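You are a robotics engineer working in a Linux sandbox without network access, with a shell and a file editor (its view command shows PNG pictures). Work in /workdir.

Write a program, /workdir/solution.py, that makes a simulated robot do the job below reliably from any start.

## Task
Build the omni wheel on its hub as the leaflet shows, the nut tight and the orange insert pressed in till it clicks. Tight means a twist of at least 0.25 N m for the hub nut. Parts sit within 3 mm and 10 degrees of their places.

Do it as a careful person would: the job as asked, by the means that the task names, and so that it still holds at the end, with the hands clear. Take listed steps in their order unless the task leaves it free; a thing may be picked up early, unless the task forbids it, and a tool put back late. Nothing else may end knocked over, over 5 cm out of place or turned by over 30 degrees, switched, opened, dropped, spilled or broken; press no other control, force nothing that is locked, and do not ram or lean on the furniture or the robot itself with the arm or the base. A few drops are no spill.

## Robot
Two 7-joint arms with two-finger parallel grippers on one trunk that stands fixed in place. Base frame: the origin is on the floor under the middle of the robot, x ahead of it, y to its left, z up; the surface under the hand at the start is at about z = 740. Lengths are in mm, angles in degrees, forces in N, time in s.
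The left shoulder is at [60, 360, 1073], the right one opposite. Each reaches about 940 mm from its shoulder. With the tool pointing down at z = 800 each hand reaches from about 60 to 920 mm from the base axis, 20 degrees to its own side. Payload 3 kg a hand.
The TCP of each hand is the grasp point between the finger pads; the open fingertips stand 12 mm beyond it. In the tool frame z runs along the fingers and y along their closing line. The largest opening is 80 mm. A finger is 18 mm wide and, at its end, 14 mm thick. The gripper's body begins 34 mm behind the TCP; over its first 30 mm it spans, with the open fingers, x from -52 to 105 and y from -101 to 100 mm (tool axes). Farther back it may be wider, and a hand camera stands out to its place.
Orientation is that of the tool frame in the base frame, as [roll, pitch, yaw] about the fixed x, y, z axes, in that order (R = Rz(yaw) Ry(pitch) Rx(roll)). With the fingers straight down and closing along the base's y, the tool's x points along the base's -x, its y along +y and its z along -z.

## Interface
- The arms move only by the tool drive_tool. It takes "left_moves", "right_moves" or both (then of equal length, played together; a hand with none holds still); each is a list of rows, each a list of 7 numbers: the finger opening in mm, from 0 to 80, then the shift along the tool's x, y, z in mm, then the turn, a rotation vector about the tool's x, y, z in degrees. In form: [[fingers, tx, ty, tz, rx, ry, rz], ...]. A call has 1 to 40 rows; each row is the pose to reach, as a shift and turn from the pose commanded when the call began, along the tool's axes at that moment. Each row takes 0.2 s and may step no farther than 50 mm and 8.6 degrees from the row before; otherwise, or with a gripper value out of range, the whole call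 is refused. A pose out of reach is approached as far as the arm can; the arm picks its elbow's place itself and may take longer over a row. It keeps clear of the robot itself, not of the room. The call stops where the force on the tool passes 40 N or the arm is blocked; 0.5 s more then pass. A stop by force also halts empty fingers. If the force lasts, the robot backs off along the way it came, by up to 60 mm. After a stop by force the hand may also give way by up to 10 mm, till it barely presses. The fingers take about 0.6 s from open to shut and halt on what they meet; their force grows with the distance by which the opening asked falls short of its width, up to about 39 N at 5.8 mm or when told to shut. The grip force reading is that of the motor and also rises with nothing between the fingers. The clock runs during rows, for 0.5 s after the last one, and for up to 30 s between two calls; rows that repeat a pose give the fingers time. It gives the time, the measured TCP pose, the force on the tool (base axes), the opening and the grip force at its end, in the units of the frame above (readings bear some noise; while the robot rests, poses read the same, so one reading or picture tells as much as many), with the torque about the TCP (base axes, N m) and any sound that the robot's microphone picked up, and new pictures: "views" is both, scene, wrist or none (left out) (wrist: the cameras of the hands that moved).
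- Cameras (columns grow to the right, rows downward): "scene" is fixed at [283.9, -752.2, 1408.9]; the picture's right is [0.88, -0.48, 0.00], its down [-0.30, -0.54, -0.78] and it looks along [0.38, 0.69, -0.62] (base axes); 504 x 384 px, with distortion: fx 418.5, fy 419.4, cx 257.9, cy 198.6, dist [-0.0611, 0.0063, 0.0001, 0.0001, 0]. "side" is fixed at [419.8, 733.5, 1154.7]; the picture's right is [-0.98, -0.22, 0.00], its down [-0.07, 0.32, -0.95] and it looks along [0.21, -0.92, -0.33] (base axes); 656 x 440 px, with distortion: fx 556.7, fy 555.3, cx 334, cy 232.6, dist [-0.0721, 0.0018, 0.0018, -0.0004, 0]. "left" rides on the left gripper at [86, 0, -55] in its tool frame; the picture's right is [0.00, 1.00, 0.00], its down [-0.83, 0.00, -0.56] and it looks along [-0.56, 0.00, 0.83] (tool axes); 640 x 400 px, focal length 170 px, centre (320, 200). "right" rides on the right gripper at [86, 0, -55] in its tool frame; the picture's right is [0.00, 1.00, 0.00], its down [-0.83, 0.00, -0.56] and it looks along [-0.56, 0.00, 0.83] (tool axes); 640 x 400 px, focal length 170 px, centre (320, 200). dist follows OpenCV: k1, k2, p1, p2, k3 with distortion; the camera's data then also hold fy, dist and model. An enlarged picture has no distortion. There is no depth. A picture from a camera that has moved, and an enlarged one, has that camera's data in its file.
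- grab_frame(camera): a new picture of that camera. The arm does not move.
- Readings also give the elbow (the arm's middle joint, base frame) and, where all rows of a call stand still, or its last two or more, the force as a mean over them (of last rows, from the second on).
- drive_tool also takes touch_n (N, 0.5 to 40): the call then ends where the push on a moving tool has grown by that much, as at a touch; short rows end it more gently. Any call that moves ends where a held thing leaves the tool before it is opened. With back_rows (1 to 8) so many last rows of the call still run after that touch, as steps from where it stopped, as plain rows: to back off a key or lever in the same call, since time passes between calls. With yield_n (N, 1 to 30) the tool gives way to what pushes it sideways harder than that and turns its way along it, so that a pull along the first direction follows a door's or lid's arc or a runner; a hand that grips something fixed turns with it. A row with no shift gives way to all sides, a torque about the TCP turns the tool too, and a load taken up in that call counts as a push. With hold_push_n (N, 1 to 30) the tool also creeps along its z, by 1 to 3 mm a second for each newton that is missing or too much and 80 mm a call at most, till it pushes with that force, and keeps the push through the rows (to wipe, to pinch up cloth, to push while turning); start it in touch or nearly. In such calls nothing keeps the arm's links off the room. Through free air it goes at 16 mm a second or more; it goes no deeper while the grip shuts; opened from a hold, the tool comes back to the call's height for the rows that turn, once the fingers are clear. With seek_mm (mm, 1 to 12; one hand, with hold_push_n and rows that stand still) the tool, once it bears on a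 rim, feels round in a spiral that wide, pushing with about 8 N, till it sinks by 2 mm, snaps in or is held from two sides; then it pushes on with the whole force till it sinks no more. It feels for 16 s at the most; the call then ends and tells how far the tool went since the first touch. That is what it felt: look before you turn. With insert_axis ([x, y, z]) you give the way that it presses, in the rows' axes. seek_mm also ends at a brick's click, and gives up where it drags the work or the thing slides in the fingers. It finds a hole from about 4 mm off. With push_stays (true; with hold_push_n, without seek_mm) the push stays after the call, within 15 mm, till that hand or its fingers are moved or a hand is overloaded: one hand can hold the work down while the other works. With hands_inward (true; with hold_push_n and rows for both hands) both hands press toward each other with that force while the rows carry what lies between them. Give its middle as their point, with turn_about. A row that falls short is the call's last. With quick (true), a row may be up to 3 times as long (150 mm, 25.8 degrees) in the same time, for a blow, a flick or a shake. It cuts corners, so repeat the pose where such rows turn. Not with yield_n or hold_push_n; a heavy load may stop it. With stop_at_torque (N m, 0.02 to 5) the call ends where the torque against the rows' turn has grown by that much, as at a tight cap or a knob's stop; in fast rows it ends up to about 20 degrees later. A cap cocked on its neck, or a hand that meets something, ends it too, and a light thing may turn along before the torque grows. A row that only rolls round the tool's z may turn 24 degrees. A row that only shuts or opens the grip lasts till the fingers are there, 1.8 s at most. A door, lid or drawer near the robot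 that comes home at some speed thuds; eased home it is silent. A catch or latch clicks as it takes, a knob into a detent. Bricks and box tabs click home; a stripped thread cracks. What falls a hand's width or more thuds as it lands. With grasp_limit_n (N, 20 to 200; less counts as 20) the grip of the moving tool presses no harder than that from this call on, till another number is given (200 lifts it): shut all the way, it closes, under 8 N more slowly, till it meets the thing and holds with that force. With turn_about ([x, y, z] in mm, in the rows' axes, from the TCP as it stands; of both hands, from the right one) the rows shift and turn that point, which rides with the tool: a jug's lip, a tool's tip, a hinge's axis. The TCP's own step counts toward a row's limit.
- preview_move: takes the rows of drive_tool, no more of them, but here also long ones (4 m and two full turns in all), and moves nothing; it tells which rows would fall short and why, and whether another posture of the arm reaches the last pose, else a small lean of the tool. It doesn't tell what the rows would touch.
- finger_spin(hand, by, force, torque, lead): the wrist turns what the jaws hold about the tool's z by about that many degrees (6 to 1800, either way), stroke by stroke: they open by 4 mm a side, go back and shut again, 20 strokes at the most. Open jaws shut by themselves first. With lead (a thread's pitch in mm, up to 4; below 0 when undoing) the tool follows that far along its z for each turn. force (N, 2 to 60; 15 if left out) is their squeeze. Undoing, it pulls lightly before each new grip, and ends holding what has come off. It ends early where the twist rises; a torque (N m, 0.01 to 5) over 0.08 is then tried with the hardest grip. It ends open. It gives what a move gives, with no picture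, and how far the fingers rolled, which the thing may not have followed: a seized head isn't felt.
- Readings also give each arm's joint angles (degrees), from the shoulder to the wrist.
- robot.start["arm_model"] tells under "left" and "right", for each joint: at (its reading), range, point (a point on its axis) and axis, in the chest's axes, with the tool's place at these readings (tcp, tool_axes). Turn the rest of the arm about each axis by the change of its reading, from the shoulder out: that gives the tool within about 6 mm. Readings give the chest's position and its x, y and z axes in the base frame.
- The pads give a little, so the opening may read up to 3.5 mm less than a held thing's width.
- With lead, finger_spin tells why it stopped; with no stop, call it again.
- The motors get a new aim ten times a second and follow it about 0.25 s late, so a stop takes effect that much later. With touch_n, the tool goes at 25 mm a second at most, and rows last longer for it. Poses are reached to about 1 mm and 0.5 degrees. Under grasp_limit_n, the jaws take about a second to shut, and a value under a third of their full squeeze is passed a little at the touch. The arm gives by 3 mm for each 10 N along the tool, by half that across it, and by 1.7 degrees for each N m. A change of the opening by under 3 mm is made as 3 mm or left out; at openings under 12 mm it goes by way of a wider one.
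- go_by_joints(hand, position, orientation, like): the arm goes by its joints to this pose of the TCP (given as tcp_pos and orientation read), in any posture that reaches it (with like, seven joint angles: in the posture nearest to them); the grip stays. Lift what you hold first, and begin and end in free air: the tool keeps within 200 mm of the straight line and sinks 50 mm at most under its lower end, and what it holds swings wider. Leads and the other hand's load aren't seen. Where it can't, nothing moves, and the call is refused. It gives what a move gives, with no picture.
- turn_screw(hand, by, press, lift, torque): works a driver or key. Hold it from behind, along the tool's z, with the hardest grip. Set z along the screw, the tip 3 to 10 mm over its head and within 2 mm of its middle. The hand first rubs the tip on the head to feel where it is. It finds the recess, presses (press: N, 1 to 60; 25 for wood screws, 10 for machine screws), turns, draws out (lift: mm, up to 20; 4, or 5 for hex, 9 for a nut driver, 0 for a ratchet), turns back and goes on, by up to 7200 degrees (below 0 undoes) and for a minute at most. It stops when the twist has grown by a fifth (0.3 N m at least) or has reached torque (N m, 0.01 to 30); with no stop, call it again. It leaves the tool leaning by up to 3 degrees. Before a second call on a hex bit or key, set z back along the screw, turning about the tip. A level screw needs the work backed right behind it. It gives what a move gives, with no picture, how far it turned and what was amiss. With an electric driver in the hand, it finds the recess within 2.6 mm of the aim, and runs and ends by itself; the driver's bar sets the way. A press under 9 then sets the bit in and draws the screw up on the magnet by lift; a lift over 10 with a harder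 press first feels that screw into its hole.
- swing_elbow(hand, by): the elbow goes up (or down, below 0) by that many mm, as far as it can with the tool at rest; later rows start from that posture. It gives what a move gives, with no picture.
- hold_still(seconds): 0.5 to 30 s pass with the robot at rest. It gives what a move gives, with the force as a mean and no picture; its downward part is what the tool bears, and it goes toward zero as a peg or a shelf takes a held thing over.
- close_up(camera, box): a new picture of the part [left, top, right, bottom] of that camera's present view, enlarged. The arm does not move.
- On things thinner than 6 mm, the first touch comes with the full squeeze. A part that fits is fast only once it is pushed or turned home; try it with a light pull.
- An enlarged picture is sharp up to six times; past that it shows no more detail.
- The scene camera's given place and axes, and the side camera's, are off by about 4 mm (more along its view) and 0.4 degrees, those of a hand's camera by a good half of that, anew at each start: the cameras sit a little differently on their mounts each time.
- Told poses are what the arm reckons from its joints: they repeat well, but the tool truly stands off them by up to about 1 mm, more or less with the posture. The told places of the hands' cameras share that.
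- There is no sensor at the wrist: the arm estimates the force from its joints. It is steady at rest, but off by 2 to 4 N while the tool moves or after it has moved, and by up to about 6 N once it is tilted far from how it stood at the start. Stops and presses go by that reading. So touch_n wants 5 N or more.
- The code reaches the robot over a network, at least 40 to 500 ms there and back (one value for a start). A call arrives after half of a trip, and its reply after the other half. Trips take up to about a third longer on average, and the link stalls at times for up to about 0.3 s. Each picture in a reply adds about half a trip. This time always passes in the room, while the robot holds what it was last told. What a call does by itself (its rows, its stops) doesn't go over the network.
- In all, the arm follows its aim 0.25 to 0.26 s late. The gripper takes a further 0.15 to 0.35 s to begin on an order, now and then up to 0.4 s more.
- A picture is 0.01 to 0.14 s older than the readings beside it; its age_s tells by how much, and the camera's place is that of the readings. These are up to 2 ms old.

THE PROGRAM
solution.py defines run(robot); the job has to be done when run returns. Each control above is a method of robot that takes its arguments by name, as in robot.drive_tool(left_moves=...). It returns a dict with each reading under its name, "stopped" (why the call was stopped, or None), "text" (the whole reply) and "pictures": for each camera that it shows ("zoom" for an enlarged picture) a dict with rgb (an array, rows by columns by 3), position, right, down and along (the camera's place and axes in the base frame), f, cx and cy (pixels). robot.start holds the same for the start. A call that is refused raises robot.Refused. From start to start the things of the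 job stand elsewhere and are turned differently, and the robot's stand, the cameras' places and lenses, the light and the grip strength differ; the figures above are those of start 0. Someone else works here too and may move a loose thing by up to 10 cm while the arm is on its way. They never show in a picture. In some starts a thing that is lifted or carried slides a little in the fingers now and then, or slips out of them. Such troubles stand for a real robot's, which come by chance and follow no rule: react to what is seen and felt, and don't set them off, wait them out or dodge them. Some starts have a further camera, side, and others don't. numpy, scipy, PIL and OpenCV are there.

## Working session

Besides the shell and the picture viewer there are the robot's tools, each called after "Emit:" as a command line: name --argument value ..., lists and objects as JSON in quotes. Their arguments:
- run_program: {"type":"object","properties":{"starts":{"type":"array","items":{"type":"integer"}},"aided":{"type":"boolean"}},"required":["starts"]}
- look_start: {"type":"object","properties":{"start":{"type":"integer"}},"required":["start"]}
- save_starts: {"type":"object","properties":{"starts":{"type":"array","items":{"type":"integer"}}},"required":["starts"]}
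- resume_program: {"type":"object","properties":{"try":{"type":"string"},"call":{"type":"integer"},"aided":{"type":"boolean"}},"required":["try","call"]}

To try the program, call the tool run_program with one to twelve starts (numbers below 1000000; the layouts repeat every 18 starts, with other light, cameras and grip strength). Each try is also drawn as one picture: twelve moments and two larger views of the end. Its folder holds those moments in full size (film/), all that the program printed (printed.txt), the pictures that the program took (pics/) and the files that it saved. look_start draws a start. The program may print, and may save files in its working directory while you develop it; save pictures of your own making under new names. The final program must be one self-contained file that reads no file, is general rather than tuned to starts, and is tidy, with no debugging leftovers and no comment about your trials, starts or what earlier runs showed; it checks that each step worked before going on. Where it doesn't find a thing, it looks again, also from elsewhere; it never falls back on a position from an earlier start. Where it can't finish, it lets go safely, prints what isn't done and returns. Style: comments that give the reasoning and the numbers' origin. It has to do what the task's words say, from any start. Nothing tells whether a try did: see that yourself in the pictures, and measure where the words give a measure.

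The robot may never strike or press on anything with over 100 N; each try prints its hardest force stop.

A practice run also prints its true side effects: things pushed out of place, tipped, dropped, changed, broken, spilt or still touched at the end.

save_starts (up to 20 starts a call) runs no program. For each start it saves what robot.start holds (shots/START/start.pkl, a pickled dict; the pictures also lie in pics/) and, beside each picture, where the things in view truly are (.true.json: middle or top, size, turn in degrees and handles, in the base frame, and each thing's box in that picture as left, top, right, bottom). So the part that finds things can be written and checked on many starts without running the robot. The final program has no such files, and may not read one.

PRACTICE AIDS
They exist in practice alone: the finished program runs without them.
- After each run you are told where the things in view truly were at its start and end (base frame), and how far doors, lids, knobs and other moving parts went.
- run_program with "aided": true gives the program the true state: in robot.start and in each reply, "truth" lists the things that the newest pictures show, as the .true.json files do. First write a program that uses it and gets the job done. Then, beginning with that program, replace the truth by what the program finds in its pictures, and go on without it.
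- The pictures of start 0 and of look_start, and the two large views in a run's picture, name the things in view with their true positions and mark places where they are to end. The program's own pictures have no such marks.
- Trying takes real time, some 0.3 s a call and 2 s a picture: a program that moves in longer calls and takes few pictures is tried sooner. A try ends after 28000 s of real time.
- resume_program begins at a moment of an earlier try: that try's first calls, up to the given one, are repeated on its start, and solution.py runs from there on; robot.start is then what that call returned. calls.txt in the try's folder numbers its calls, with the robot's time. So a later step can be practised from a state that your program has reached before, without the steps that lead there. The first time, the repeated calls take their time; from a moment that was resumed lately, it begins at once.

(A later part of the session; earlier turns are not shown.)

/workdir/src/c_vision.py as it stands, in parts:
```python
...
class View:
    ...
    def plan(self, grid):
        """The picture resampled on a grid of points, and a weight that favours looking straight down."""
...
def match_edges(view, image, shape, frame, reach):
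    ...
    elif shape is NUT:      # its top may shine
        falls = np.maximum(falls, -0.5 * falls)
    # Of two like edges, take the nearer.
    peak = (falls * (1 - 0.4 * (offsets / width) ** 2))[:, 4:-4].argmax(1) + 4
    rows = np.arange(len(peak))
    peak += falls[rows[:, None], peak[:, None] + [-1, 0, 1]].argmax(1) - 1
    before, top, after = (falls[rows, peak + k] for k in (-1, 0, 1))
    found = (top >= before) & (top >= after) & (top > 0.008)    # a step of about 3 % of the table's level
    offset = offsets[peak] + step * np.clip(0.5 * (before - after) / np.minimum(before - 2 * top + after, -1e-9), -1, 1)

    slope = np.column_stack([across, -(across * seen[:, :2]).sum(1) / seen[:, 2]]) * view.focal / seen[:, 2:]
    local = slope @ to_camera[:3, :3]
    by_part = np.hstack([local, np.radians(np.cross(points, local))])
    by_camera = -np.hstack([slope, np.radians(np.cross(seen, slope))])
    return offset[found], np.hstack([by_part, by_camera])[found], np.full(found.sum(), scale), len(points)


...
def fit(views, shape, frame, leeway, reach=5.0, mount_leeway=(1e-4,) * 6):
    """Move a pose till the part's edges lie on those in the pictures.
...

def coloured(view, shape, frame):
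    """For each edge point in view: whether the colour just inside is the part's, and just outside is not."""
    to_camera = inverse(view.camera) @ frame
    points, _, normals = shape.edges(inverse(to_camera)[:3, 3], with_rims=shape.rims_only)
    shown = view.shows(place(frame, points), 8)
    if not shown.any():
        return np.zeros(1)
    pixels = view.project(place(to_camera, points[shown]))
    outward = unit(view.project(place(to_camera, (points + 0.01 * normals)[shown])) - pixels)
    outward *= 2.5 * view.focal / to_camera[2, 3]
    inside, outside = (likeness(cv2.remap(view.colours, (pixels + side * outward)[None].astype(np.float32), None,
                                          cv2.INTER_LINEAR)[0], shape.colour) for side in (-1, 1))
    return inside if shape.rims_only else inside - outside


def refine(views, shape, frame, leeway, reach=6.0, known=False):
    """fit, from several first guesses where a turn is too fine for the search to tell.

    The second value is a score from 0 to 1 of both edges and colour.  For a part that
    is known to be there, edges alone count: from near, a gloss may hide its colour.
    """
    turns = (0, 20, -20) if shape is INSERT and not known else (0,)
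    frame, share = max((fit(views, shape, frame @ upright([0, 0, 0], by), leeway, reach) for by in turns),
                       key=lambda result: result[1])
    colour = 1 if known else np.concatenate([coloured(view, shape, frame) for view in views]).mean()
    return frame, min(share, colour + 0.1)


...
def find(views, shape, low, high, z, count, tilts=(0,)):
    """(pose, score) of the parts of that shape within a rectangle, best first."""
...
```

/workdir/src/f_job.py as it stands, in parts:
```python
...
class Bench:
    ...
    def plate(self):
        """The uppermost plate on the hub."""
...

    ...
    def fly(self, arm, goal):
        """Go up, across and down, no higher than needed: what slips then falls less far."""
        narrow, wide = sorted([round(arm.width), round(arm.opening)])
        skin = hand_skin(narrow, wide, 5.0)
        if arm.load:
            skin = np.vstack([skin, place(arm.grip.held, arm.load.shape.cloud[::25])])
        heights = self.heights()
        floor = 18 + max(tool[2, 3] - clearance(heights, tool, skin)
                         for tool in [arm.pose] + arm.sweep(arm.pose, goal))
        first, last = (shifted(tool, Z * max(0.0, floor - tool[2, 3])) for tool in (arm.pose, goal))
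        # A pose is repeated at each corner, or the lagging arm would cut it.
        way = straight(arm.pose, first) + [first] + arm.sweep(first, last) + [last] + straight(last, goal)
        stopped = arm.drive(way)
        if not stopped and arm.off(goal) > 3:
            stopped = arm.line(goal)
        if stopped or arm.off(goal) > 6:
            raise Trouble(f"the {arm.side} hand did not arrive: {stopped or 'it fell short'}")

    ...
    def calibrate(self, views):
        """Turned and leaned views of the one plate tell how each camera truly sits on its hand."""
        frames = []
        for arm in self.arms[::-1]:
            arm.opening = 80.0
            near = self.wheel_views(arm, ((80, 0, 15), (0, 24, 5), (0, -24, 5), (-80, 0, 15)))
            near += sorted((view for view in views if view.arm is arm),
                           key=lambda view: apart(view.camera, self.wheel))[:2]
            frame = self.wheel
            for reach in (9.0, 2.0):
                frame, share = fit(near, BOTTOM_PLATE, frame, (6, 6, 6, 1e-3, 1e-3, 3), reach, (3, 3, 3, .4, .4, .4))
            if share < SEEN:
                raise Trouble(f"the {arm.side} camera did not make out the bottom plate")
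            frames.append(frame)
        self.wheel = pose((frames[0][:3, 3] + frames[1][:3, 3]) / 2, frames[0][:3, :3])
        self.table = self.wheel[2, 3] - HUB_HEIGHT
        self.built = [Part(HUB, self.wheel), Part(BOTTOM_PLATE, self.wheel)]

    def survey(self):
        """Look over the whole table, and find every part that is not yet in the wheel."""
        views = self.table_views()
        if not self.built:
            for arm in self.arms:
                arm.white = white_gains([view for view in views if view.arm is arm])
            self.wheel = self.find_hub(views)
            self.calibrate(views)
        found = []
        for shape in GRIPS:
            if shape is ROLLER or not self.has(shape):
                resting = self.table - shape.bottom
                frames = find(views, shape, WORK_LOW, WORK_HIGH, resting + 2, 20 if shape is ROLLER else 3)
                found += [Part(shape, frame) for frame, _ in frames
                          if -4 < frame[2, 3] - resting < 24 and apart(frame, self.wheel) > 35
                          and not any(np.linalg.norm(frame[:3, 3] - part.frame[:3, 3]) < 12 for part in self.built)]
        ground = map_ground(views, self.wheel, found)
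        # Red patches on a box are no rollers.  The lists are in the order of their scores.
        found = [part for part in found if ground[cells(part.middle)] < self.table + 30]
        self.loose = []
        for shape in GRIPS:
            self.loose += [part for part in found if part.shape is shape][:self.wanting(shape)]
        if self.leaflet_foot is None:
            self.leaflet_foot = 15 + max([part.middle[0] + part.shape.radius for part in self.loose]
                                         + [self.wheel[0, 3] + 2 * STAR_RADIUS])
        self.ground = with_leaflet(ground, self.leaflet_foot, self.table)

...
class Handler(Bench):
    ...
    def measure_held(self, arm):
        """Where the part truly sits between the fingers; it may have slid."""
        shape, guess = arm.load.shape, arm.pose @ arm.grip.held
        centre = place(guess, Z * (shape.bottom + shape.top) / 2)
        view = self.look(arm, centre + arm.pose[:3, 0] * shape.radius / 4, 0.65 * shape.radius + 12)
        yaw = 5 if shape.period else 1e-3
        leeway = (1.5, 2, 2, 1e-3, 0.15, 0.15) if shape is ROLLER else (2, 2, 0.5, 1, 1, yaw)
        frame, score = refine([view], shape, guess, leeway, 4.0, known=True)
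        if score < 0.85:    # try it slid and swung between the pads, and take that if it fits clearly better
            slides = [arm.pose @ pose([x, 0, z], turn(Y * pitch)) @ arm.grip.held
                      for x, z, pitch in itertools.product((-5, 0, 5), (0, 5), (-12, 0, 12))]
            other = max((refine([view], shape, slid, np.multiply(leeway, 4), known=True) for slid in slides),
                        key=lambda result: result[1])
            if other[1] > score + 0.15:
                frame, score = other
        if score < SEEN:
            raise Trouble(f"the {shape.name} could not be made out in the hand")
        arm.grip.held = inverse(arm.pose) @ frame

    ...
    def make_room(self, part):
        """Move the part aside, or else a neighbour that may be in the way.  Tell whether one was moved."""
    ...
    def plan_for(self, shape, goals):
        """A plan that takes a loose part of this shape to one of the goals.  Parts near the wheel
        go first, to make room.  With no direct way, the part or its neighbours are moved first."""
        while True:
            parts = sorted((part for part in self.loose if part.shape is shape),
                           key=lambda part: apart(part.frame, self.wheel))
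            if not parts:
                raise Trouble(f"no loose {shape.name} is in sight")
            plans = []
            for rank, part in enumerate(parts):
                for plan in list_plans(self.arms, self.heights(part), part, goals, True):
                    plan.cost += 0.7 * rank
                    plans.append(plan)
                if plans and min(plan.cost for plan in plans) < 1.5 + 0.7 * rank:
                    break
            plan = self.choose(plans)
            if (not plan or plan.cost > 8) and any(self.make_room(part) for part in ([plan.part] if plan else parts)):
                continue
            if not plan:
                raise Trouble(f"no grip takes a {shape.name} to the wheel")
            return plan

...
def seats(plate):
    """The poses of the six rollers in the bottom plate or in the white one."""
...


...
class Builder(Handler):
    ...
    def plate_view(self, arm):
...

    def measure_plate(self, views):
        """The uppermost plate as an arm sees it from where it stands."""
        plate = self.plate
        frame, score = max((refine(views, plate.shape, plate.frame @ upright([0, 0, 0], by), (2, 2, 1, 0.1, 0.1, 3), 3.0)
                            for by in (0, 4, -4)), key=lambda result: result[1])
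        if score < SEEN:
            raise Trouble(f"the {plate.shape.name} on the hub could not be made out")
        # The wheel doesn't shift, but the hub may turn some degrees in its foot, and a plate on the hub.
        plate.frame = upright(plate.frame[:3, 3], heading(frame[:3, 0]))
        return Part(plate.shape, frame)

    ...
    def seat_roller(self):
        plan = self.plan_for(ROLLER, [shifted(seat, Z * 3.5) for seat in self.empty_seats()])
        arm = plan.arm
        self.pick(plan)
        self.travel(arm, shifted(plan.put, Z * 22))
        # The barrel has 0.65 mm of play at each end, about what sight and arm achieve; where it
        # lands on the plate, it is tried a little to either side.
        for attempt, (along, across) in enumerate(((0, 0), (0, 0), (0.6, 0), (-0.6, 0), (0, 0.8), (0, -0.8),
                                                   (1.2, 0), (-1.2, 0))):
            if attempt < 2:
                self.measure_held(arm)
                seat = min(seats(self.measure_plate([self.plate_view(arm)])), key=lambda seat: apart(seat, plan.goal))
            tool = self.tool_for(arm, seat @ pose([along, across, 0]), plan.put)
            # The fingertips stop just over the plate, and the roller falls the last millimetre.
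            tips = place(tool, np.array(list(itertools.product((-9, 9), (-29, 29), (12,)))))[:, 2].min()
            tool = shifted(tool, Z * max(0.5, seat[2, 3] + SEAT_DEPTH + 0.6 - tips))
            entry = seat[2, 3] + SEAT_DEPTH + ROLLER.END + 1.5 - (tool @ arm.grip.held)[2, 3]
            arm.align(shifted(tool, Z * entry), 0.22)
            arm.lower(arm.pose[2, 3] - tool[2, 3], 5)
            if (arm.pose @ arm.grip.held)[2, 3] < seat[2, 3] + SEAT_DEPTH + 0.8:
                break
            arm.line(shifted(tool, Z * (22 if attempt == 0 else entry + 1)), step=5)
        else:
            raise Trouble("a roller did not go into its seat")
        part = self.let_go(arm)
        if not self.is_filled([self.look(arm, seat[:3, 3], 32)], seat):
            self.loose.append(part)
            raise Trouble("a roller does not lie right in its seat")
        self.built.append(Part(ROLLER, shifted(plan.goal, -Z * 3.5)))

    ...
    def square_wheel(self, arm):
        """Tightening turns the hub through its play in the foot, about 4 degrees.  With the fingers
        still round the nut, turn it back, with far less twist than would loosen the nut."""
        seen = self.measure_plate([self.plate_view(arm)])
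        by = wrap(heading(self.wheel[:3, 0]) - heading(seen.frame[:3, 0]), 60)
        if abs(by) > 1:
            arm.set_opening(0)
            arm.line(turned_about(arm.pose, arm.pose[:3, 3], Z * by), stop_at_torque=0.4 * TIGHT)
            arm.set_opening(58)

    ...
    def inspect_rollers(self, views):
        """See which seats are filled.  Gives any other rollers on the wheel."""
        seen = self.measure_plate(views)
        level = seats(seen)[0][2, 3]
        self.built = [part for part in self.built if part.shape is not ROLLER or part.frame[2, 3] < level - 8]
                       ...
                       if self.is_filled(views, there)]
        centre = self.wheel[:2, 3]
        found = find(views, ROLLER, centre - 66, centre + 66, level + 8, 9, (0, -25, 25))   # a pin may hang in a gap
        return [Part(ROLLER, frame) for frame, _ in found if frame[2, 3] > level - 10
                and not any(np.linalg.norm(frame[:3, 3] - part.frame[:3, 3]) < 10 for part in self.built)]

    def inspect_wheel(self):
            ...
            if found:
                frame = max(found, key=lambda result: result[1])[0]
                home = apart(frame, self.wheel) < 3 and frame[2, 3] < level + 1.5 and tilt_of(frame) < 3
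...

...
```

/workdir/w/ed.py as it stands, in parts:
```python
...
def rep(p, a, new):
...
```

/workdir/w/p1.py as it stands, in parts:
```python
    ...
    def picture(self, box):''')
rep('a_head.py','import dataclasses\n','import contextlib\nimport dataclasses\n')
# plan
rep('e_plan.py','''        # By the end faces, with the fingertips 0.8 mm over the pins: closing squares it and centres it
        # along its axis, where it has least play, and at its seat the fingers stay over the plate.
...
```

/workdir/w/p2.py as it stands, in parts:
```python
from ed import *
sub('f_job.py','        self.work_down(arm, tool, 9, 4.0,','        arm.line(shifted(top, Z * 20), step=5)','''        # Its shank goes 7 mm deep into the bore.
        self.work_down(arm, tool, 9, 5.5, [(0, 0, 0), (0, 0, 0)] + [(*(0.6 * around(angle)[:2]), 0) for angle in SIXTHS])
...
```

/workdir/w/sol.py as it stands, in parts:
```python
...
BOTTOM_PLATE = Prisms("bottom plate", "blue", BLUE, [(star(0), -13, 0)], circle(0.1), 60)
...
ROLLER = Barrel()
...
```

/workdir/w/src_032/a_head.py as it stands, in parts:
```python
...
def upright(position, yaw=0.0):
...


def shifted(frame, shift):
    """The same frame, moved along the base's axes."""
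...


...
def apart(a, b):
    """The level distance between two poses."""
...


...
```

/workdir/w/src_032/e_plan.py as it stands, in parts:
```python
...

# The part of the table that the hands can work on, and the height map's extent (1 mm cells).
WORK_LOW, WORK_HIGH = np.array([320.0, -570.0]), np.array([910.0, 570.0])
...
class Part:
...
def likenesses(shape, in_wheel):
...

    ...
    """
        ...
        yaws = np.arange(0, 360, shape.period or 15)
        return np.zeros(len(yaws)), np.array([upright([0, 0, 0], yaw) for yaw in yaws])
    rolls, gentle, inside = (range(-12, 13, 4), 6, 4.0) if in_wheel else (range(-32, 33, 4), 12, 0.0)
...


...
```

```bash
cd /workdir; 
PYTHONPATH=w python - <<'E'
from ed import *
rep('c_vision.py','''    offset = offsets[peak] + step * np.clip(0.5 * (before - after) / np.minimum(before - 2 * top + after, -1e-9), -1, 1)
''','''    vertex = 0.5 * (before - after) / np.minimum(before - 2 * top + after, -1e-9)   # of a parabola through the three
    offset = offsets[peak] + step * np.clip(vertex, -1, 1)
''')
rep('f_job.py','''        frame, score = max((refine(views, plate.shape, plate.frame @ upright([0, 0, 0], by), (2, 2, 1, 0.1, 0.1, 3), 3.0)
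                            for by in (0, 4, -4)), key=lambda result: result[1])
''','''        frame, score = best_fit(refine(views, plate.shape, plate.frame @ spun(by), (2, 2, 1, 0.1, 0.1, 3), 3.0)
                                for by in (0, 4, -4))
''')
rep('f_job.py','''            other = max((refine([view], shape, slid, np.multiply(leeway, 4), known=True) for slid in slides),
                        key=lambda result: result[1])
''','''            other = best_fit(refine([view], shape, slid, np.multiply(leeway, 4), known=True) for slid in slides)
''')
rep('f_job.py','''frame = max(found, key=lambda result: result[1])[0]''','''frame = best_fit(found)[0]''')
rep('c_vision.py','''    frame, share = max((fit(views, shape, frame @ upright([0, 0, 0], by), leeway, reach) for by in turns),
                       key=lambda result: result[1])
''','''    frame, share = best_fit(fit(views, shape, frame @ spun(by), leeway, reach) for by in turns)
''')
rep('c_vision.py','''def coloured(view''','''def best_fit(results):
    return max(results, key=lambda result: result[1])


def coloured(view''')
rep('a_head.py','''def shifted(frame, shift):''','''def spun(yaw):
    return upright((0, 0, 0), yaw)


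def shifted(frame, shift):''')
rep('e_plan.py','np.array([upright([0, 0, 0], yaw) for yaw in yaws])','np.array([spun(yaw) for yaw in yaws])')
rep('f_job.py','''        """Go up, across and down, no higher than needed: what slips then falls less far."""''',
'''        """Go up, across and down, 18 mm over all that stands on the way: what slips then doesn't fall far."""''')
rep('f_job.py','''            frame = self.wheel
            for reach in (9.0, 2.0):
                frame, share = fit(near, BOTTOM_PLATE, frame, (6, 6, 6, 1e-3, 1e-3, 3), reach, (3, 3, 3, .4, .4, .4))
''','''            frame, mount_leeway = self.wheel, (3, 3, 3, 0.4, 0.4, 0.4)  # a little over the robot's description
            for reach in (9.0, 2.0):
                frame, share = fit(near, BOTTOM_PLATE, frame, (6, 6, 6, 1e-3, 1e-3, 3), reach, mount_leeway)
''')
rep('f_job.py','''                found += [Part(shape, frame) for frame, _ in frames
''','''                # It lies on the table, on a tray or on a loose plate, and is not one that is built in.
                found += [Part(shape, frame) for frame, _ in frames
''')
rep('f_job.py','''            if (not plan or plan.cost > 8) and any(self.make_room(part) for part in ([plan.part] if plan else parts)):
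                continue
''','''            awkward = not plan or plan.cost > 8     # at the edge of the reach, or steeply leaned and cramped
            if awkward and any(self.make_room(part) for part in ([plan.part] if plan else parts)):
                continue
''')
rep('f_job.py','''                seat = min(seats(self.measure_plate([self.plate_view(arm)])), key=lambda seat: apart(seat, plan.goal))
''','''                seen = self.measure_plate([self.plate_view(arm)])
                seat = min(seats(seen), key=lambda seat: apart(seat, plan.goal))
''')
rep('f_job.py','''        found = find(views, ROLLER, centre - 66, centre + 66, level + 8, 9, (0, -25, 25))   # a pin may hang in a gap
''','''        # One that has fallen on the plate may lie tilted, with a pin down in a gap.
        found = find(views, ROLLER, centre - 66, centre + 66, level + 8, 9, (0, -25, 25))
''')
rep('e_plan.py','''# The part of the table that the hands can work on''','''# Grips and poses are ranked by costs: a point stands for about 2 mm less room round the
# fingers, or for a lean of some 12 degrees.  Points add up over picking and placing.

# The part of the table that the hands can work on''')
E
./build.sh; awk 'length>119 {print FILENAME":"FNR": "length": "$0}' src/*.py; cd w; python t_tilt.py | head -2
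```

```text
1661 solution.py
032_start17 (128, 130) 5 [([688, 112, 770], 0, 0.88), ([657, 47, 781], 20, 0.84), ([644, 33, 770], 0, 0.7)]
032_start17 (128, 130) 8 [([688, 112, 770], 0, 0.88), ([657, 47, 781], 20, 0.84), ([644, 33, 770], 0, 0.7)]
```

Emit:
run_program --starts '[126,127,128,129,130,131,132,133,134,135,136,137]'

```text
start 126: the program ran to its end; ended at 815 s after 452 calls; force stops 0; side effects: none; picture: runs/034_start126/film.png
truly, at the start (base frame, mm): white middle plate middle [757.0, 72.0, 755.0], turned 104.0 degrees; blue top plate middle [766.0, -336.0, 749.0], turned -170.0 degrees; red roller middle [810.0, -124.0, 750.0], turned 154.0 degrees; red roller middle [638.0, 201.0, 750.0], turned -120.0 degrees; red roller middle [486.0, -174.0, 750.0], turned 107.0 degrees; red roller middle [595.0, -51.0, 750.0], turned -11.0 degrees; red roller middle [553.0, -44.0, 750.0], turned -81.0 degrees; red roller middle [540.0, -134.0, 750.0], turned -12.0 degrees; red roller middle [380.0, -25.0, 750.0], turned 75.0 degrees; red roller middle [752.0, -190.0, 750.0], turned 132.0 degrees; red roller middle [453.0, -9.0, 750.0], turned 72.0 degrees; red roller middle [551.0, -303.0, 750.0], turned -10.0 degrees; red roller middle [588.0, -130.0, 750.0], turned -15.0 degrees; red roller middle [446.0, -345.0, 750.0], turned -56.0 degrees; hub nut middle [518.0, -298.0, 745.0], turned -81.0 degrees; orange hub insert middle [813.0, -63.0, 749.0], turned -60.0 degrees
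truly, at the end (base frame, mm): white middle plate middle [690.0, -90.0, 788.0], turned 90.0 degrees; blue top plate middle [690.0, -90.0, 804.0], turned -150.0 degrees; red roller middle [664.0, -135.0, 792.0], turned 60.0 degrees; red roller middle [638.0, -90.0, 792.0], turned -180.0 degrees; red roller middle [735.0, -63.0, 770.0], turned -150.0 degrees; red roller middle [645.0, -64.0, 770.0], turned -30.0 degrees; red roller middle [645.0, -116.0, 770.0], turned -150.0 degrees; red roller middle [690.0, -37.0, 770.0], turned 90.0 degrees; red roller middle [664.0, -45.0, 792.0], turned 120.0 degrees; red roller middle [691.0, -142.0, 770.0], turned 90.0 degrees; red roller middle [716.0, -44.0, 792.0], turned 60.0 degrees; red roller middle [742.0, -89.0, 792.0], turned 0.0 degrees; red roller middle [736.0, -116.0, 770.0], turned -30.0 degrees; red roller middle [716.0, -134.0, 792.0], turned -60.0 degrees; hub nut middle [690.0, -90.0, 818.0], turned -84.0 degrees; orange hub insert middle [690.0, -90.0, 825.0], turned -29.0 degrees
Looking again, since the hand met something on its way down to the insert
The wheel is built.

start 127: the program ran to its end; ended at 813 s after 522 calls; force stops 1, the hardest at 41 N; side effects: none; picture: runs/034_start127/film.png
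truly, at the start (base frame, mm): white middle plate middle [779.0, 166.0, 755.0], turned -20.0 degrees; blue top plate middle [767.0, -163.0, 749.0], turned -167.0 degrees; red roller middle [849.0, 297.0, 750.0], turned 89.0 degrees; red roller middle [599.0, 70.0, 750.0], turned 163.0 degrees; red roller middle [582.0, -5.0, 750.0], turned 15.0 degrees; red roller middle [458.0, 47.0, 750.0], turned -44.0 degrees; red roller middle [680.0, 300.0, 750.0], turned -121.0 degrees; red roller middle [642.0, 336.0, 750.0], turned 55.0 degrees; red roller middle [566.0, -80.0, 750.0], turned -59.0 degrees; red roller middle [657.0, -101.0, 758.0], turned -96.0 degrees; red roller middle [600.0, -222.0, 758.0], turned -87.0 degrees; red roller middle [658.0, -327.0, 750.0], turned 155.0 degrees; red roller middle [422.0, -201.0, 750.0], turned 58.0 degrees; red roller middle [532.0, -264.0, 750.0], turned 76.0 degrees; hub nut middle [492.0, -68.0, 745.0], turned -34.0 degrees; orange hub insert middle [524.0, -185.0, 749.0], turned 66.0 degrees
truly, at the end (base frame, mm): white middle plate middle [691.0, 10.0, 788.0], turned -30.0 degrees; blue top plate middle [691.0, 10.0, 804.0], turned -150.0 degrees; red roller middle [743.0, 10.0, 792.0], turned 0.0 degrees; red roller middle [645.0, 37.0, 770.0], turned 150.0 degrees; red roller middle [645.0, -16.0, 770.0], turned 30.0 degrees; red roller middle [690.0, 62.0, 770.0], turned -90.0 degrees; red roller middle [638.0, 10.0, 792.0], turned 180.0 degrees; red roller middle [716.0, 55.0, 792.0], turned 60.0 degrees; red roller middle [736.0, -15.0, 770.0], turned -30.0 degrees; red roller middle [690.0, -42.0, 770.0], turned -90.0 degrees; red roller middle [735.0, 37.0, 770.0], turned -150.0 degrees; red roller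 middle [717.0, -35.0, 792.0], turned 120.0 degrees; red roller middle [665.0, -35.0, 792.0], turned 60.0 degrees; red roller middle [664.0, 55.0, 792.0], turned 120.0 degrees; hub nut middle [690.0, 10.0, 818.0], turned -35.0 degrees; orange hub insert middle [690.0, 10.0, 825.0], turned 92.0 degrees
Looking again, since the fingers closed to 0.0 mm on the roller
The wheel is built.

start 128: the program ran to its end; ended at 738 s after 424 calls; force stops 0; side effects: none; picture: runs/034_start128/film.png
truly, at the start (base frame, mm): white middle plate middle [774.0, 202.0, 755.0], turned 90.0 degrees; blue top plate middle [749.0, -185.0, 749.0], turned 177.0 degrees; red roller middle [484.0, -108.0, 750.0], turned -74.0 degrees; red roller middle [465.0, 101.0, 750.0], turned 32.0 degrees; red roller middle [596.0, 273.0, 750.0], turned 86.0 degrees; red roller middle [672.0, 269.0, 750.0], turned 100.0 degrees; red roller middle [785.0, 62.0, 750.0], turned 168.0 degrees; red roller middle [538.0, 47.0, 750.0], turned -135.0 degrees; red roller middle [738.0, -291.0, 750.0], turned -78.0 degrees; red roller middle [810.0, -344.0, 750.0], turned -48.0 degrees; red roller middle [563.0, -358.0, 750.0], turned -22.0 degrees; red roller middle [798.0, -6.0, 750.0], turned -49.0 degrees; red roller middle [468.0, 8.0, 750.0], turned 83.0 degrees; red roller middle [562.0, -1.0, 750.0], turned 83.0 degrees; hub nut middle [413.0, -151.0, 745.0], turned 93.0 degrees; orange hub insert middle [816.0, -85.0, 749.0], turned 101.0 degrees
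truly, at the end (base frame, mm): white middle plate middle [690.0, -40.0, 788.0], turned 89.0 degrees; blue top plate middle [690.0, -40.0, 804.0], turned -151.0 degrees; red roller middle [690.0, 12.0, 770.0], turned -91.0 degrees; red roller middle [742.0, -40.0, 792.0], turned 0.0 degrees; red roller middle [716.0, 5.0, 792.0], turned 60.0 degrees; red roller middle [663.0, -84.0, 792.0], turned -121.0 degrees; red roller middle [646.0, -13.0, 770.0], turned 149.0 degrees; red roller middle [645.0, -65.0, 770.0], turned -151.0 degrees; red roller middle [716.0, -85.0, 792.0], turned -61.0 degrees; red roller middle [665.0, 6.0, 792.0], turned -60.0 degrees; red roller middle [638.0, -39.0, 792.0], turned -1.0 degrees; red roller middle [735.0, -66.0, 770.0], turned -30.0 degrees; red roller middle [736.0, -14.0, 770.0], turned 29.0 degrees; red roller middle [690.0, -92.0, 770.0], turned 89.0 degrees; hub nut middle [690.0, -40.0, 818.0], turned 90.0 degrees; orange hub insert middle [690.0, -40.0, 825.0], turned 150.0 degrees
The wheel is built.

start 129: the program ran to its end; ended at 821 s after 464 calls; force stops 0; side effects: none; picture: runs/034_start129/film.png
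truly, at the start (base frame, mm): white middle plate middle [767.0, 173.0, 755.0], turned 91.0 degrees; blue top plate middle [771.0, -187.0, 749.0], turned -3.0 degrees; red roller middle [516.0, 340.0, 750.0], turned -83.0 degrees; red roller middle [686.0, 321.0, 750.0], turned 58.0 degrees; red roller middle [522.0, 16.0, 750.0], turned 68.0 degrees; red roller middle [462.0, 155.0, 750.0], turned 110.0 degrees; red roller middle [822.0, -65.0, 750.0], turned 9.0 degrees; red roller middle [760.0, 284.0, 750.0], turned -48.0 degrees; red roller middle [746.0, -77.0, 750.0], turned -87.0 degrees; red roller middle [703.0, -300.0, 750.0], turned -12.0 degrees; red roller middle [455.0, 17.0, 750.0], turned -32.0 degrees; red roller middle [798.0, 1.0, 750.0], turned 63.0 degrees; red roller middle [528.0, -222.0, 750.0], turned 3.0 degrees; red roller middle [640.0, -185.0, 758.0], turned -34.0 degrees; hub nut middle [458.0, -211.0, 745.0], turned 12.0 degrees; orange hub insert middle [590.0, -24.0, 749.0], turned 110.0 degrees
truly, at the end (base frame, mm): white middle plate middle [690.0, 10.0, 788.0], turned 90.0 degrees; blue top plate middle [690.0, 10.0, 804.0], turned 30.0 degrees; red roller middle [717.0, 55.0, 792.0], turned -120.0 degrees; red roller middle [665.0, 55.0, 792.0], turned -60.0 degrees; red roller middle [645.0, -16.0, 770.0], turned 30.0 degrees; red roller middle [690.0, 62.0, 770.0], turned 90.0 degrees; red roller middle [638.0, 10.0, 792.0], turned 0.0 degrees; red roller middle [742.0, 10.0, 792.0], turned 180.0 degrees; red roller middle [690.0, -42.0, 770.0], turned -90.0 degrees; red roller middle [716.0, -35.0, 792.0], turned -60.0 degrees; red roller middle [735.0, 36.0, 770.0], turned 30.0 degrees; red roller middle [645.0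, 36.0, 770.0], turned -31.0 degrees; red roller middle [664.0, -35.0, 792.0], turned 60.0 degrees; red roller middle [735.0, -16.0, 770.0], turned -30.0 degrees; hub nut middle [690.0, 10.0, 818.0], turned 22.0 degrees; orange hub insert middle [690.0, 10.0, 825.0], turned 151.0 degrees
Looking again, since the nut slipped from the fingers
The wheel is built.

start 130: the program ran to its end; ended at 741 s after 456 calls; force stops 0; side effects: none; picture: runs/034_start130/film.png
truly, at the start (base frame, mm): white middle plate middle [757.0, 275.0, 755.0], turned -92.0 degrees; blue top plate middle [773.0, -112.0, 749.0], turned -98.0 degrees; red roller middle [790.0, 394.0, 750.0], turned -161.0 degrees; red roller middle [661.0, 299.0, 758.0], turned -164.0 degrees; red roller middle [533.0, 368.0, 750.0], turned 43.0 degrees; red roller middle [523.0, 434.0, 750.0], turned -53.0 degrees; red roller middle [688.0, 400.0, 750.0], turned -98.0 degrees; red roller middle [457.0, 112.0, 750.0], turned 127.0 degrees; red roller middle [551.0, -251.0, 750.0], turned 25.0 degrees; red roller middle [490.0, -26.0, 750.0], turned 97.0 degrees; red roller middle [432.0, -63.0, 750.0], turned -141.0 degrees; red roller middle [817.0, 93.0, 750.0], turned 147.0 degrees; red roller middle [661.0, -9.0, 758.0], turned 7.0 degrees; red roller middle [557.0, 58.0, 750.0], turned -47.0 degrees; hub nut middle [542.0, 132.0, 745.0], turned 87.0 degrees; orange hub insert middle [483.0, 223.0, 749.0], turned 175.0 degrees
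truly, at the end (base frame, mm): white middle plate middle [690.0, 110.0, 788.0], turned -90.0 degrees; blue top plate middle [690.0, 110.0, 804.0], turned -90.0 degrees; red roller middle [716.0, 66.0, 792.0], turned 120.0 degrees; red roller middle [645.0, 85.0, 770.0], turned -150.0 degrees; red roller middle [638.0, 110.0, 792.0], turned 0.0 degrees; red roller middle [717.0, 155.0, 792.0], turned -120.0 degrees; red roller middle [735.0, 85.0, 770.0], turned 150.0 degrees; red roller middle [689.0, 59.0, 770.0], turned 90.0 degrees; red roller middle [742.0, 111.0, 792.0], turned 0.0 degrees; red roller middle [690.0, 162.0, 770.0], turned 90.0 degrees; red roller middle [664.0, 65.0, 792.0], turned -120.0 degrees; red roller middle [664.0, 156.0, 792.0], turned 120.0 degrees; red roller middle [735.0, 137.0, 770.0], turned 30.0 degrees; red roller middle [646.0, 137.0, 770.0], turned -30.0 degrees; hub nut middle [690.0, 110.0, 818.0], turned 84.0 degrees; orange hub insert middle [690.0, 110.0, 825.0], turned 151.0 degrees
The wheel is built.

start 131: the program ran to its end; ended at 732 s after 425 calls; force stops 0; side effects: none; picture: runs/034_start131/film.png
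truly, at the start (base frame, mm): white middle plate middle [764.0, 207.0, 755.0], turned -84.0 degrees; blue top plate middle [751.0, -206.0, 749.0], turned -93.0 degrees; red roller middle [407.0, 173.0, 750.0], turned 53.0 degrees; red roller middle [630.0, 153.0, 758.0], turned 97.0 degrees; red roller middle [796.0, 50.0, 750.0], turned 56.0 degrees; red roller middle [632.0, 318.0, 750.0], turned 102.0 degrees; red roller middle [494.0, 165.0, 750.0], turned 164.0 degrees; red roller middle [491.0, -81.0, 750.0], turned -124.0 degrees; red roller middle [561.0, -8.0, 750.0], turned 172.0 degrees; red roller middle [548.0, -313.0, 750.0], turned 124.0 degrees; red roller middle [492.0, -259.0, 750.0], turned -20.0 degrees; red roller middle [485.0, 55.0, 750.0], turned -41.0 degrees; red roller middle [542.0, -173.0, 750.0], turned -102.0 degrees; red roller middle [442.0, 113.0, 750.0], turned 94.0 degrees; hub nut middle [479.0, -153.0, 745.0], turned 96.0 degrees; orange hub insert middle [799.0, -26.0, 749.0], turned 29.0 degrees
truly, at the end (base frame, mm): white middle plate middle [690.0, 10.0, 788.0], turned -90.0 degrees; blue top plate middle [690.0, 10.0, 804.0], turned -90.0 degrees; red roller middle [638.0, 11.0, 792.0], turned 0.0 degrees; red roller middle [690.0, 62.0, 770.0], turned 90.0 degrees; red roller middle [716.0, 55.0, 792.0], turned 60.0 degrees; red roller middle [742.0, 10.0, 792.0], turned 0.0 degrees; red roller middle [735.0, -16.0, 770.0], turned 150.0 degrees; red roller middle [736.0, 36.0, 770.0], turned -150.0 degrees; red roller middle [645.0, 36.0, 770.0], turned 150.0 degrees; red roller middle [716.0, -35.0, 792.0], turned 120.0 degrees; red roller middle [664.0, -34.0, 792.0], turned 60.0 degrees; red roller middle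 [645.0, -15.0, 770.0], turned 30.0 degrees; red roller middle [689.0, -41.0, 770.0], turned -90.0 degrees; red roller middle [664.0, 55.0, 792.0], turned 120.0 degrees; hub nut middle [690.0, 10.0, 818.0], turned 95.0 degrees; orange hub insert middle [690.0, 10.0, 825.0], turned 31.0 degrees
The wheel is built.

start 132: the program ran to its end; ended at 741 s after 409 calls; force stops 0; side effects: none; picture: runs/034_start132/film.png
truly, at the start (base frame, mm): white middle plate middle [794.0, 227.0, 755.0], turned -89.0 degrees; blue top plate middle [765.0, -202.0, 749.0], turned -122.0 degrees; red roller middle [431.0, 55.0, 750.0], turned 10.0 degrees; red roller middle [798.0, -73.0, 750.0], turned 98.0 degrees; red roller middle [454.0, -45.0, 750.0], turned 68.0 degrees; red roller middle [645.0, 325.0, 750.0], turned -85.0 degrees; red roller middle [411.0, 155.0, 750.0], turned 12.0 degrees; red roller middle [701.0, 222.0, 750.0], turned 168.0 degrees; red roller middle [523.0, -50.0, 750.0], turned -179.0 degrees; red roller middle [644.0, -262.0, 750.0], turned 114.0 degrees; red roller middle [580.0, -6.0, 750.0], turned 21.0 degrees; red roller middle [638.0, -320.0, 750.0], turned 73.0 degrees; red roller middle [482.0, 93.0, 750.0], turned 174.0 degrees; red roller middle [482.0, -139.0, 750.0], turned 29.0 degrees; hub nut middle [596.0, 66.0, 745.0], turned -117.0 degrees; orange hub insert middle [480.0, 188.0, 749.0], turned -9.0 degrees
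truly, at the end (base frame, mm): white middle plate middle [690.0, 11.0, 788.0], turned -90.0 degrees; blue top plate middle [690.0, 11.0, 804.0], turned -90.0 degrees; red roller middle [638.0, 10.0, 792.0], turned 0.0 degrees; red roller middle [664.0, 55.0, 792.0], turned -60.0 degrees; red roller middle [690.0, -41.0, 770.0], turned 90.0 degrees; red roller middle [716.0, 56.0, 792.0], turned -120.0 degrees; red roller middle [665.0, -35.0, 792.0], turned 60.0 degrees; red roller middle [645.0, 36.0, 770.0], turned 150.0 degrees; red roller middle [736.0, 36.0, 770.0], turned -150.0 degrees; red roller middle [717.0, -34.0, 792.0], turned 120.0 degrees; red roller middle [645.0, -16.0, 770.0], turned 30.0 degrees; red roller middle [742.0, 11.0, 792.0], turned -180.0 degrees; red roller middle [690.0, 63.0, 770.0], turned -90.0 degrees; red roller middle [735.0, -15.0, 770.0], turned 150.0 degrees; hub nut middle [690.0, 10.0, 818.0], turned -71.0 degrees; orange hub insert middle [690.0, 10.0, 825.0], turned -27.0 degrees
The wheel is built.

start 133: the program ran to its end; ended at 841 s after 462 calls; force stops 0; side effects: none; picture: runs/034_start133/film.png
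truly, at the start (base frame, mm): white middle plate middle [773.0, 132.0, 755.0], turned 107.0 degrees; blue top plate middle [788.0, -401.0, 749.0], turned -1.0 degrees; red roller middle [461.0, 67.0, 750.0], turned -3.0 degrees; red roller middle [818.0, -67.0, 750.0], turned 98.0 degrees; red roller middle [720.0, -234.0, 750.0], turned -100.0 degrees; red roller middle [564.0, 213.0, 750.0], turned -171.0 degrees; red roller middle [518.0, 151.0, 750.0], turned 141.0 degrees; red roller middle [498.0, -57.0, 750.0], turned 115.0 degrees; red roller middle [459.0, -109.0, 750.0], turned 109.0 degrees; red roller middle [446.0, -43.0, 750.0], turned 165.0 degrees; red roller middle [542.0, -148.0, 750.0], turned -65.0 degrees; red roller middle [589.0, -422.0, 750.0], turned -11.0 degrees; red roller middle [827.0, -196.0, 750.0], turned 76.0 degrees; red roller middle [509.0, -263.0, 750.0], turned 169.0 degrees; hub nut middle [573.0, -44.0, 745.0], turned -113.0 degrees; orange hub insert middle [808.0, -130.0, 749.0], turned -153.0 degrees
truly, at the end (base frame, mm): white middle plate middle [690.0, -90.0, 788.0], turned 90.0 degrees; blue top plate middle [690.0, -90.0, 804.0], turned 30.0 degrees; red roller middle [664.0, -45.0, 792.0], turned -60.0 degrees; red roller middle [716.0, -135.0, 792.0], turned 120.0 degrees; red roller middle [690.0, -142.0, 770.0], turned -90.0 degrees; red roller middle [742.0, -90.0, 792.0], turned 180.0 degrees; red roller middle [716.0, -45.0, 792.0], turned 60.0 degrees; red roller middle [735.0, -116.0, 770.0], turned 149.0 degrees; red roller middle [690.0, -38.0, 770.0], turned 89.0 degrees; red roller middle [735.0, -64.0, 770.0], turned -151.0 degrees; red roller middle [645.0, -63.0, 770.0], turned -31.0 degrees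; red roller middle [664.0, -135.0, 792.0], turned 60.0 degrees; red roller middle [645.0, -116.0, 770.0], turned -150.0 degrees; red roller middle [638.0, -90.0, 792.0], turned 180.0 degrees; hub nut middle [690.0, -90.0, 818.0], turned -67.0 degrees; orange hub insert middle [690.0, -90.0, 825.0], turned 149.0 degrees
Looking again, since no grip takes a nut to the wheel
The wheel is built.

start 134: the program ran to its end; ended at 960 s after 455 calls; force stops 0; side effects: none; picture: runs/034_start134/film.png
truly, at the start (base frame, mm): white middle plate middle [769.0, 56.0, 755.0], turned -85.0 degrees; blue top plate middle [773.0, -254.0, 749.0], turned -106.0 degrees; red roller middle [433.0, -44.0, 750.0], turned 108.0 degrees; red roller middle [518.0, 16.0, 750.0], turned 69.0 degrees; red roller middle [529.0, -230.0, 750.0], turned 49.0 degrees; red roller middle [460.0, 35.0, 750.0], turned -18.0 degrees; red roller middle [511.0, 172.0, 750.0], turned -164.0 degrees; red roller middle [657.0, 172.0, 753.0], turned 3.0 degrees; red roller middle [479.0, -337.0, 750.0], turned -11.0 degrees; red roller middle [827.0, -50.0, 750.0], turned -7.0 degrees; red roller middle [566.0, -391.0, 750.0], turned -20.0 degrees; red roller middle [580.0, -115.0, 750.0], turned -6.0 degrees; red roller middle [423.0, -134.0, 750.0], turned 134.0 degrees; red roller middle [761.0, -385.0, 750.0], turned 162.0 degrees; hub nut middle [517.0, -116.0, 745.0], turned -63.0 degrees; orange hub insert middle [503.0, -234.0, 749.0], turned 65.0 degrees
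truly, at the end (base frame, mm): white middle plate middle [691.0, -90.0, 788.0], turned -90.0 degrees; blue top plate middle [691.0, -90.0, 804.0], turned -90.0 degrees; red roller middle [645.0, -116.0, 770.0], turned -150.0 degrees; red roller middle [690.0, -38.0, 770.0], turned 90.0 degrees; red roller middle [717.0, -45.0, 792.0], turned 60.0 degrees; red roller middle [736.0, -116.0, 770.0], turned -30.0 degrees; red roller middle [638.0, -89.0, 792.0], turned 179.0 degrees; red roller middle [665.0, -45.0, 792.0], turned -60.0 degrees; red roller middle [664.0, -135.0, 792.0], turned 60.0 degrees; red roller middle [716.0, -135.0, 792.0], turned -60.0 degrees; red roller middle [742.0, -90.0, 792.0], turned 0.0 degrees; red roller middle [645.0, -64.0, 770.0], turned -30.0 degrees; red roller middle [690.0, -142.0, 770.0], turned 90.0 degrees; red roller middle [735.0, -64.0, 770.0], turned -150.0 degrees; hub nut middle [690.0, -90.0, 818.0], turned -63.0 degrees; orange hub insert middle [690.0, -90.0, 825.0], turned 92.0 degrees
Looking again, since the white plate is no longer where it was
The wheel is built.

start 135: the program ran to its end; ended at 918 s after 466 calls; force stops 0; side effects: none; picture: runs/034_start135/film.png
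truly, at the start (base frame, mm): white middle plate middle [778.0, 189.0, 755.0], turned -14.0 degrees; blue top plate middle [788.0, -276.0, 749.0], turned -180.0 degrees; red roller middle [460.0, 50.0, 750.0], turned -125.0 degrees; red roller middle [532.0, 247.0, 750.0], turned -158.0 degrees; red roller middle [457.0, 141.0, 750.0], turned -162.0 degrees; red roller middle [517.0, -40.0, 750.0], turned -61.0 degrees; red roller middle [565.0, 339.0, 750.0], turned -43.0 degrees; red roller middle [715.0, 299.0, 750.0], turned 87.0 degrees; red roller middle [661.0, -261.0, 750.0], turned 137.0 degrees; red roller middle [624.0, -325.0, 750.0], turned -85.0 degrees; red roller middle [514.0, -146.0, 750.0], turned -158.0 degrees; red roller middle [534.0, 123.0, 750.0], turned -113.0 degrees; red roller middle [478.0, -231.0, 750.0], turned 141.0 degrees; red roller middle [585.0, -32.0, 750.0], turned -29.0 degrees; hub nut middle [554.0, 50.0, 745.0], turned 151.0 degrees; orange hub insert middle [827.0, -28.0, 749.0], turned 99.0 degrees
truly, at the end (base frame, mm): white middle plate middle [690.0, 10.0, 788.0], turned -30.0 degrees; blue top plate middle [690.0, 10.0, 804.0], turned -150.0 degrees; red roller middle [736.0, -16.0, 770.0], turned -30.0 degrees; red roller middle [716.0, -35.0, 792.0], turned 120.0 degrees; red roller middle [690.0, 62.0, 770.0], turned -90.0 degrees; red roller middle [690.0, -42.0, 770.0], turned -90.0 degrees; red roller middle [665.0, 55.0, 792.0], turned -60.0 degrees; red roller middle [717.0, 55.0, 792.0], turned 60.0 degrees; red roller middle [638.0, 11.0, 792.0], turned 180.0 degrees; red roller middle [664.0, -35.0, 792.0], turned -121.0 degrees; red roller middle [736.0, 36.0, 770.0], turned -150.0 degrees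; red roller middle [645.0, -16.0, 770.0], turned -150.0 degrees; red roller middle [742.0, 10.0, 792.0], turned 180.0 degrees; red roller middle [646.0, 36.0, 770.0], turned -30.0 degrees; hub nut middle [690.0, 10.0, 818.0], turned 146.0 degrees; orange hub insert middle [690.0, 10.0, 825.0], turned 150.0 degrees
Looking again, since the white plate slipped from the fingers
The wheel is built.

start 136: the program ran to its end; ended at 836 s after 466 calls; force stops 0; side effects: none; picture: runs/034_start136/film.png
truly, at the start (base frame, mm): white middle plate middle [828.0, 172.0, 755.0], turned -11.0 degrees; blue top plate middle [824.0, -153.0, 749.0], turned -108.0 degrees; red roller middle [535.0, 255.0, 750.0], turned -32.0 degrees; red roller middle [680.0, 334.0, 750.0], turned -83.0 degrees; red roller middle [838.0, 42.0, 750.0], turned 141.0 degrees; red roller middle [574.0, 152.0, 750.0], turned -108.0 degrees; red roller middle [535.0, -165.0, 750.0], turned 110.0 degrees; red roller middle [670.0, 215.0, 758.0], turned 112.0 degrees; red roller middle [522.0, -236.0, 750.0], turned -46.0 degrees; red roller middle [509.0, -61.0, 750.0], turned -4.0 degrees; red roller middle [713.0, -105.0, 758.0], turned 162.0 degrees; red roller middle [854.0, -18.0, 750.0], turned 73.0 degrees; red roller middle [737.0, -298.0, 750.0], turned 112.0 degrees; red roller middle [677.0, -289.0, 750.0], turned -142.0 degrees; hub nut middle [519.0, 15.0, 745.0], turned -147.0 degrees; orange hub insert middle [614.0, 84.0, 749.0], turned 81.0 degrees
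truly, at the end (base frame, mm): white middle plate middle [740.0, 11.0, 788.0], turned -30.0 degrees; blue top plate middle [740.0, 11.0, 804.0], turned -90.0 degrees; red roller middle [715.0, 56.0, 792.0], turned -60.0 degrees; red roller middle [792.0, 10.0, 792.0], turned 179.0 degrees; red roller middle [741.0, -41.0, 770.0], turned 90.0 degrees; red roller middle [696.0, 37.0, 770.0], turned -30.0 degrees; red roller middle [785.0, 36.0, 770.0], turned 30.0 degrees; red roller middle [740.0, 63.0, 770.0], turned 90.0 degrees; red roller middle [767.0, 56.0, 792.0], turned 60.0 degrees; red roller middle [695.0, -15.0, 770.0], turned 30.0 degrees; red roller middle [767.0, -34.0, 792.0], turned 120.0 degrees; red roller middle [714.0, -34.0, 792.0], turned 60.0 degrees; red roller middle [689.0, 11.0, 792.0], turned 180.0 degrees; red roller middle [785.0, -15.0, 770.0], turned -30.0 degrees; hub nut middle [740.0, 10.0, 818.0], turned -146.0 degrees; orange hub insert middle [740.0, 10.0, 825.0], turned 89.0 degrees
The wheel is built.

start 137: the program ran to its end; ended at 813 s after 429 calls; force stops 0; side effects: none; picture: runs/034_start137/film.png
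truly, at the start (base frame, mm): white middle plate middle [753.0, 151.0, 755.0], turned -87.0 degrees; blue top plate middle [756.0, -227.0, 749.0], turned 4.0 degrees; red roller middle [761.0, 254.0, 750.0], turned -63.0 degrees; red roller middle [813.0, 29.0, 750.0], turned 133.0 degrees; red roller middle [793.0, -37.0, 750.0], turned 66.0 degrees; red roller middle [505.0, 145.0, 750.0], turned -64.0 degrees; red roller middle [553.0, -47.0, 750.0], turned -17.0 degrees; red roller middle [654.0, 313.0, 750.0], turned -107.0 degrees; red roller middle [419.0, -98.0, 750.0], turned -12.0 degrees; red roller middle [504.0, -248.0, 750.0], turned -33.0 degrees; red roller middle [461.0, -48.0, 750.0], turned 7.0 degrees; red roller middle [606.0, -189.0, 758.0], turned -62.0 degrees; red roller middle [514.0, -133.0, 750.0], turned 131.0 degrees; red roller middle [731.0, -334.0, 750.0], turned 54.0 degrees; hub nut middle [523.0, 57.0, 745.0], turned -33.0 degrees; orange hub insert middle [712.0, -93.0, 749.0], turned -90.0 degrees
truly, at the end (base frame, mm): white middle plate middle [690.0, 10.0, 788.0], turned -90.0 degrees; blue top plate middle [690.0, 10.0, 804.0], turned 30.0 degrees; red roller middle [691.0, 62.0, 770.0], turned -90.0 degrees; red roller middle [664.0, 55.0, 792.0], turned 120.0 degrees; red roller middle [716.0, 56.0, 792.0], turned 60.0 degrees; red roller middle [645.0, -16.0, 770.0], turned -150.0 degrees; red roller middle [735.0, -16.0, 770.0], turned -30.0 degrees; red roller middle [742.0, 11.0, 792.0], turned 180.0 degrees; red roller middle [639.0, 11.0, 792.0], turned 0.0 degrees; red roller middle [717.0, -34.0, 792.0], turned -60.0 degrees; red roller middle [735.0, 37.0, 770.0], turned 30.0 degrees; red roller middle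 [645.0, 37.0, 770.0], turned -30.0 degrees; red roller middle [690.0, -42.0, 770.0], turned 90.0 degrees; red roller middle [664.0, -34.0, 792.0], turned 60.0 degrees; hub nut middle [690.0, 11.0, 818.0], turned -30.0 degrees; orange hub insert middle [690.0, 11.0, 825.0], turned -89.0 degrees
The wheel is built.
```

```bash
cd /workdir; cat src/*.py | cmp - solution.py && echo "solution.py = src"; cmp solution.py runs/034_start126/solution.py && echo "same as run 034"; cp -r src w/src_034; for d in runs/034_*; do echo "$d: $(tr '\n' '|' < $d/printed.txt)"; done; ls runs/034_start133/film
```

```text
solution.py = src
same as run 034
runs/034_start126: Looking again, since the hand met something on its way down to the insert|The wheel is built.|
runs/034_start127: Looking again, since the fingers closed to 0.0 mm on the roller|The wheel is built.|
runs/034_start128: The wheel is built.|
runs/034_start129: Looking again, since the nut slipped from the fingers|The wheel is built.|
runs/034_start130: The wheel is built.|
runs/034_start131: The wheel is built.|
runs/034_start132: The wheel is built.|
runs/034_start133: Looking again, since no grip takes a nut to the wheel|The wheel is built.|
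runs/034_start134: Looking again, since the white plate is no longer where it was|The wheel is built.|
runs/034_start135: Looking again, since the white plate slipped from the fingers|The wheel is built.|
runs/034_start136: The wheel is built.|
runs/034_start137: The wheel is built.|
00_0s.png
01_22s.png
02_66s.png
03_108s.png
04_141s.png
05_180s.png
06_249s.png
07_317s.png
08_398s.png
09_491s.png
10_708s.png
11_841s.png
```

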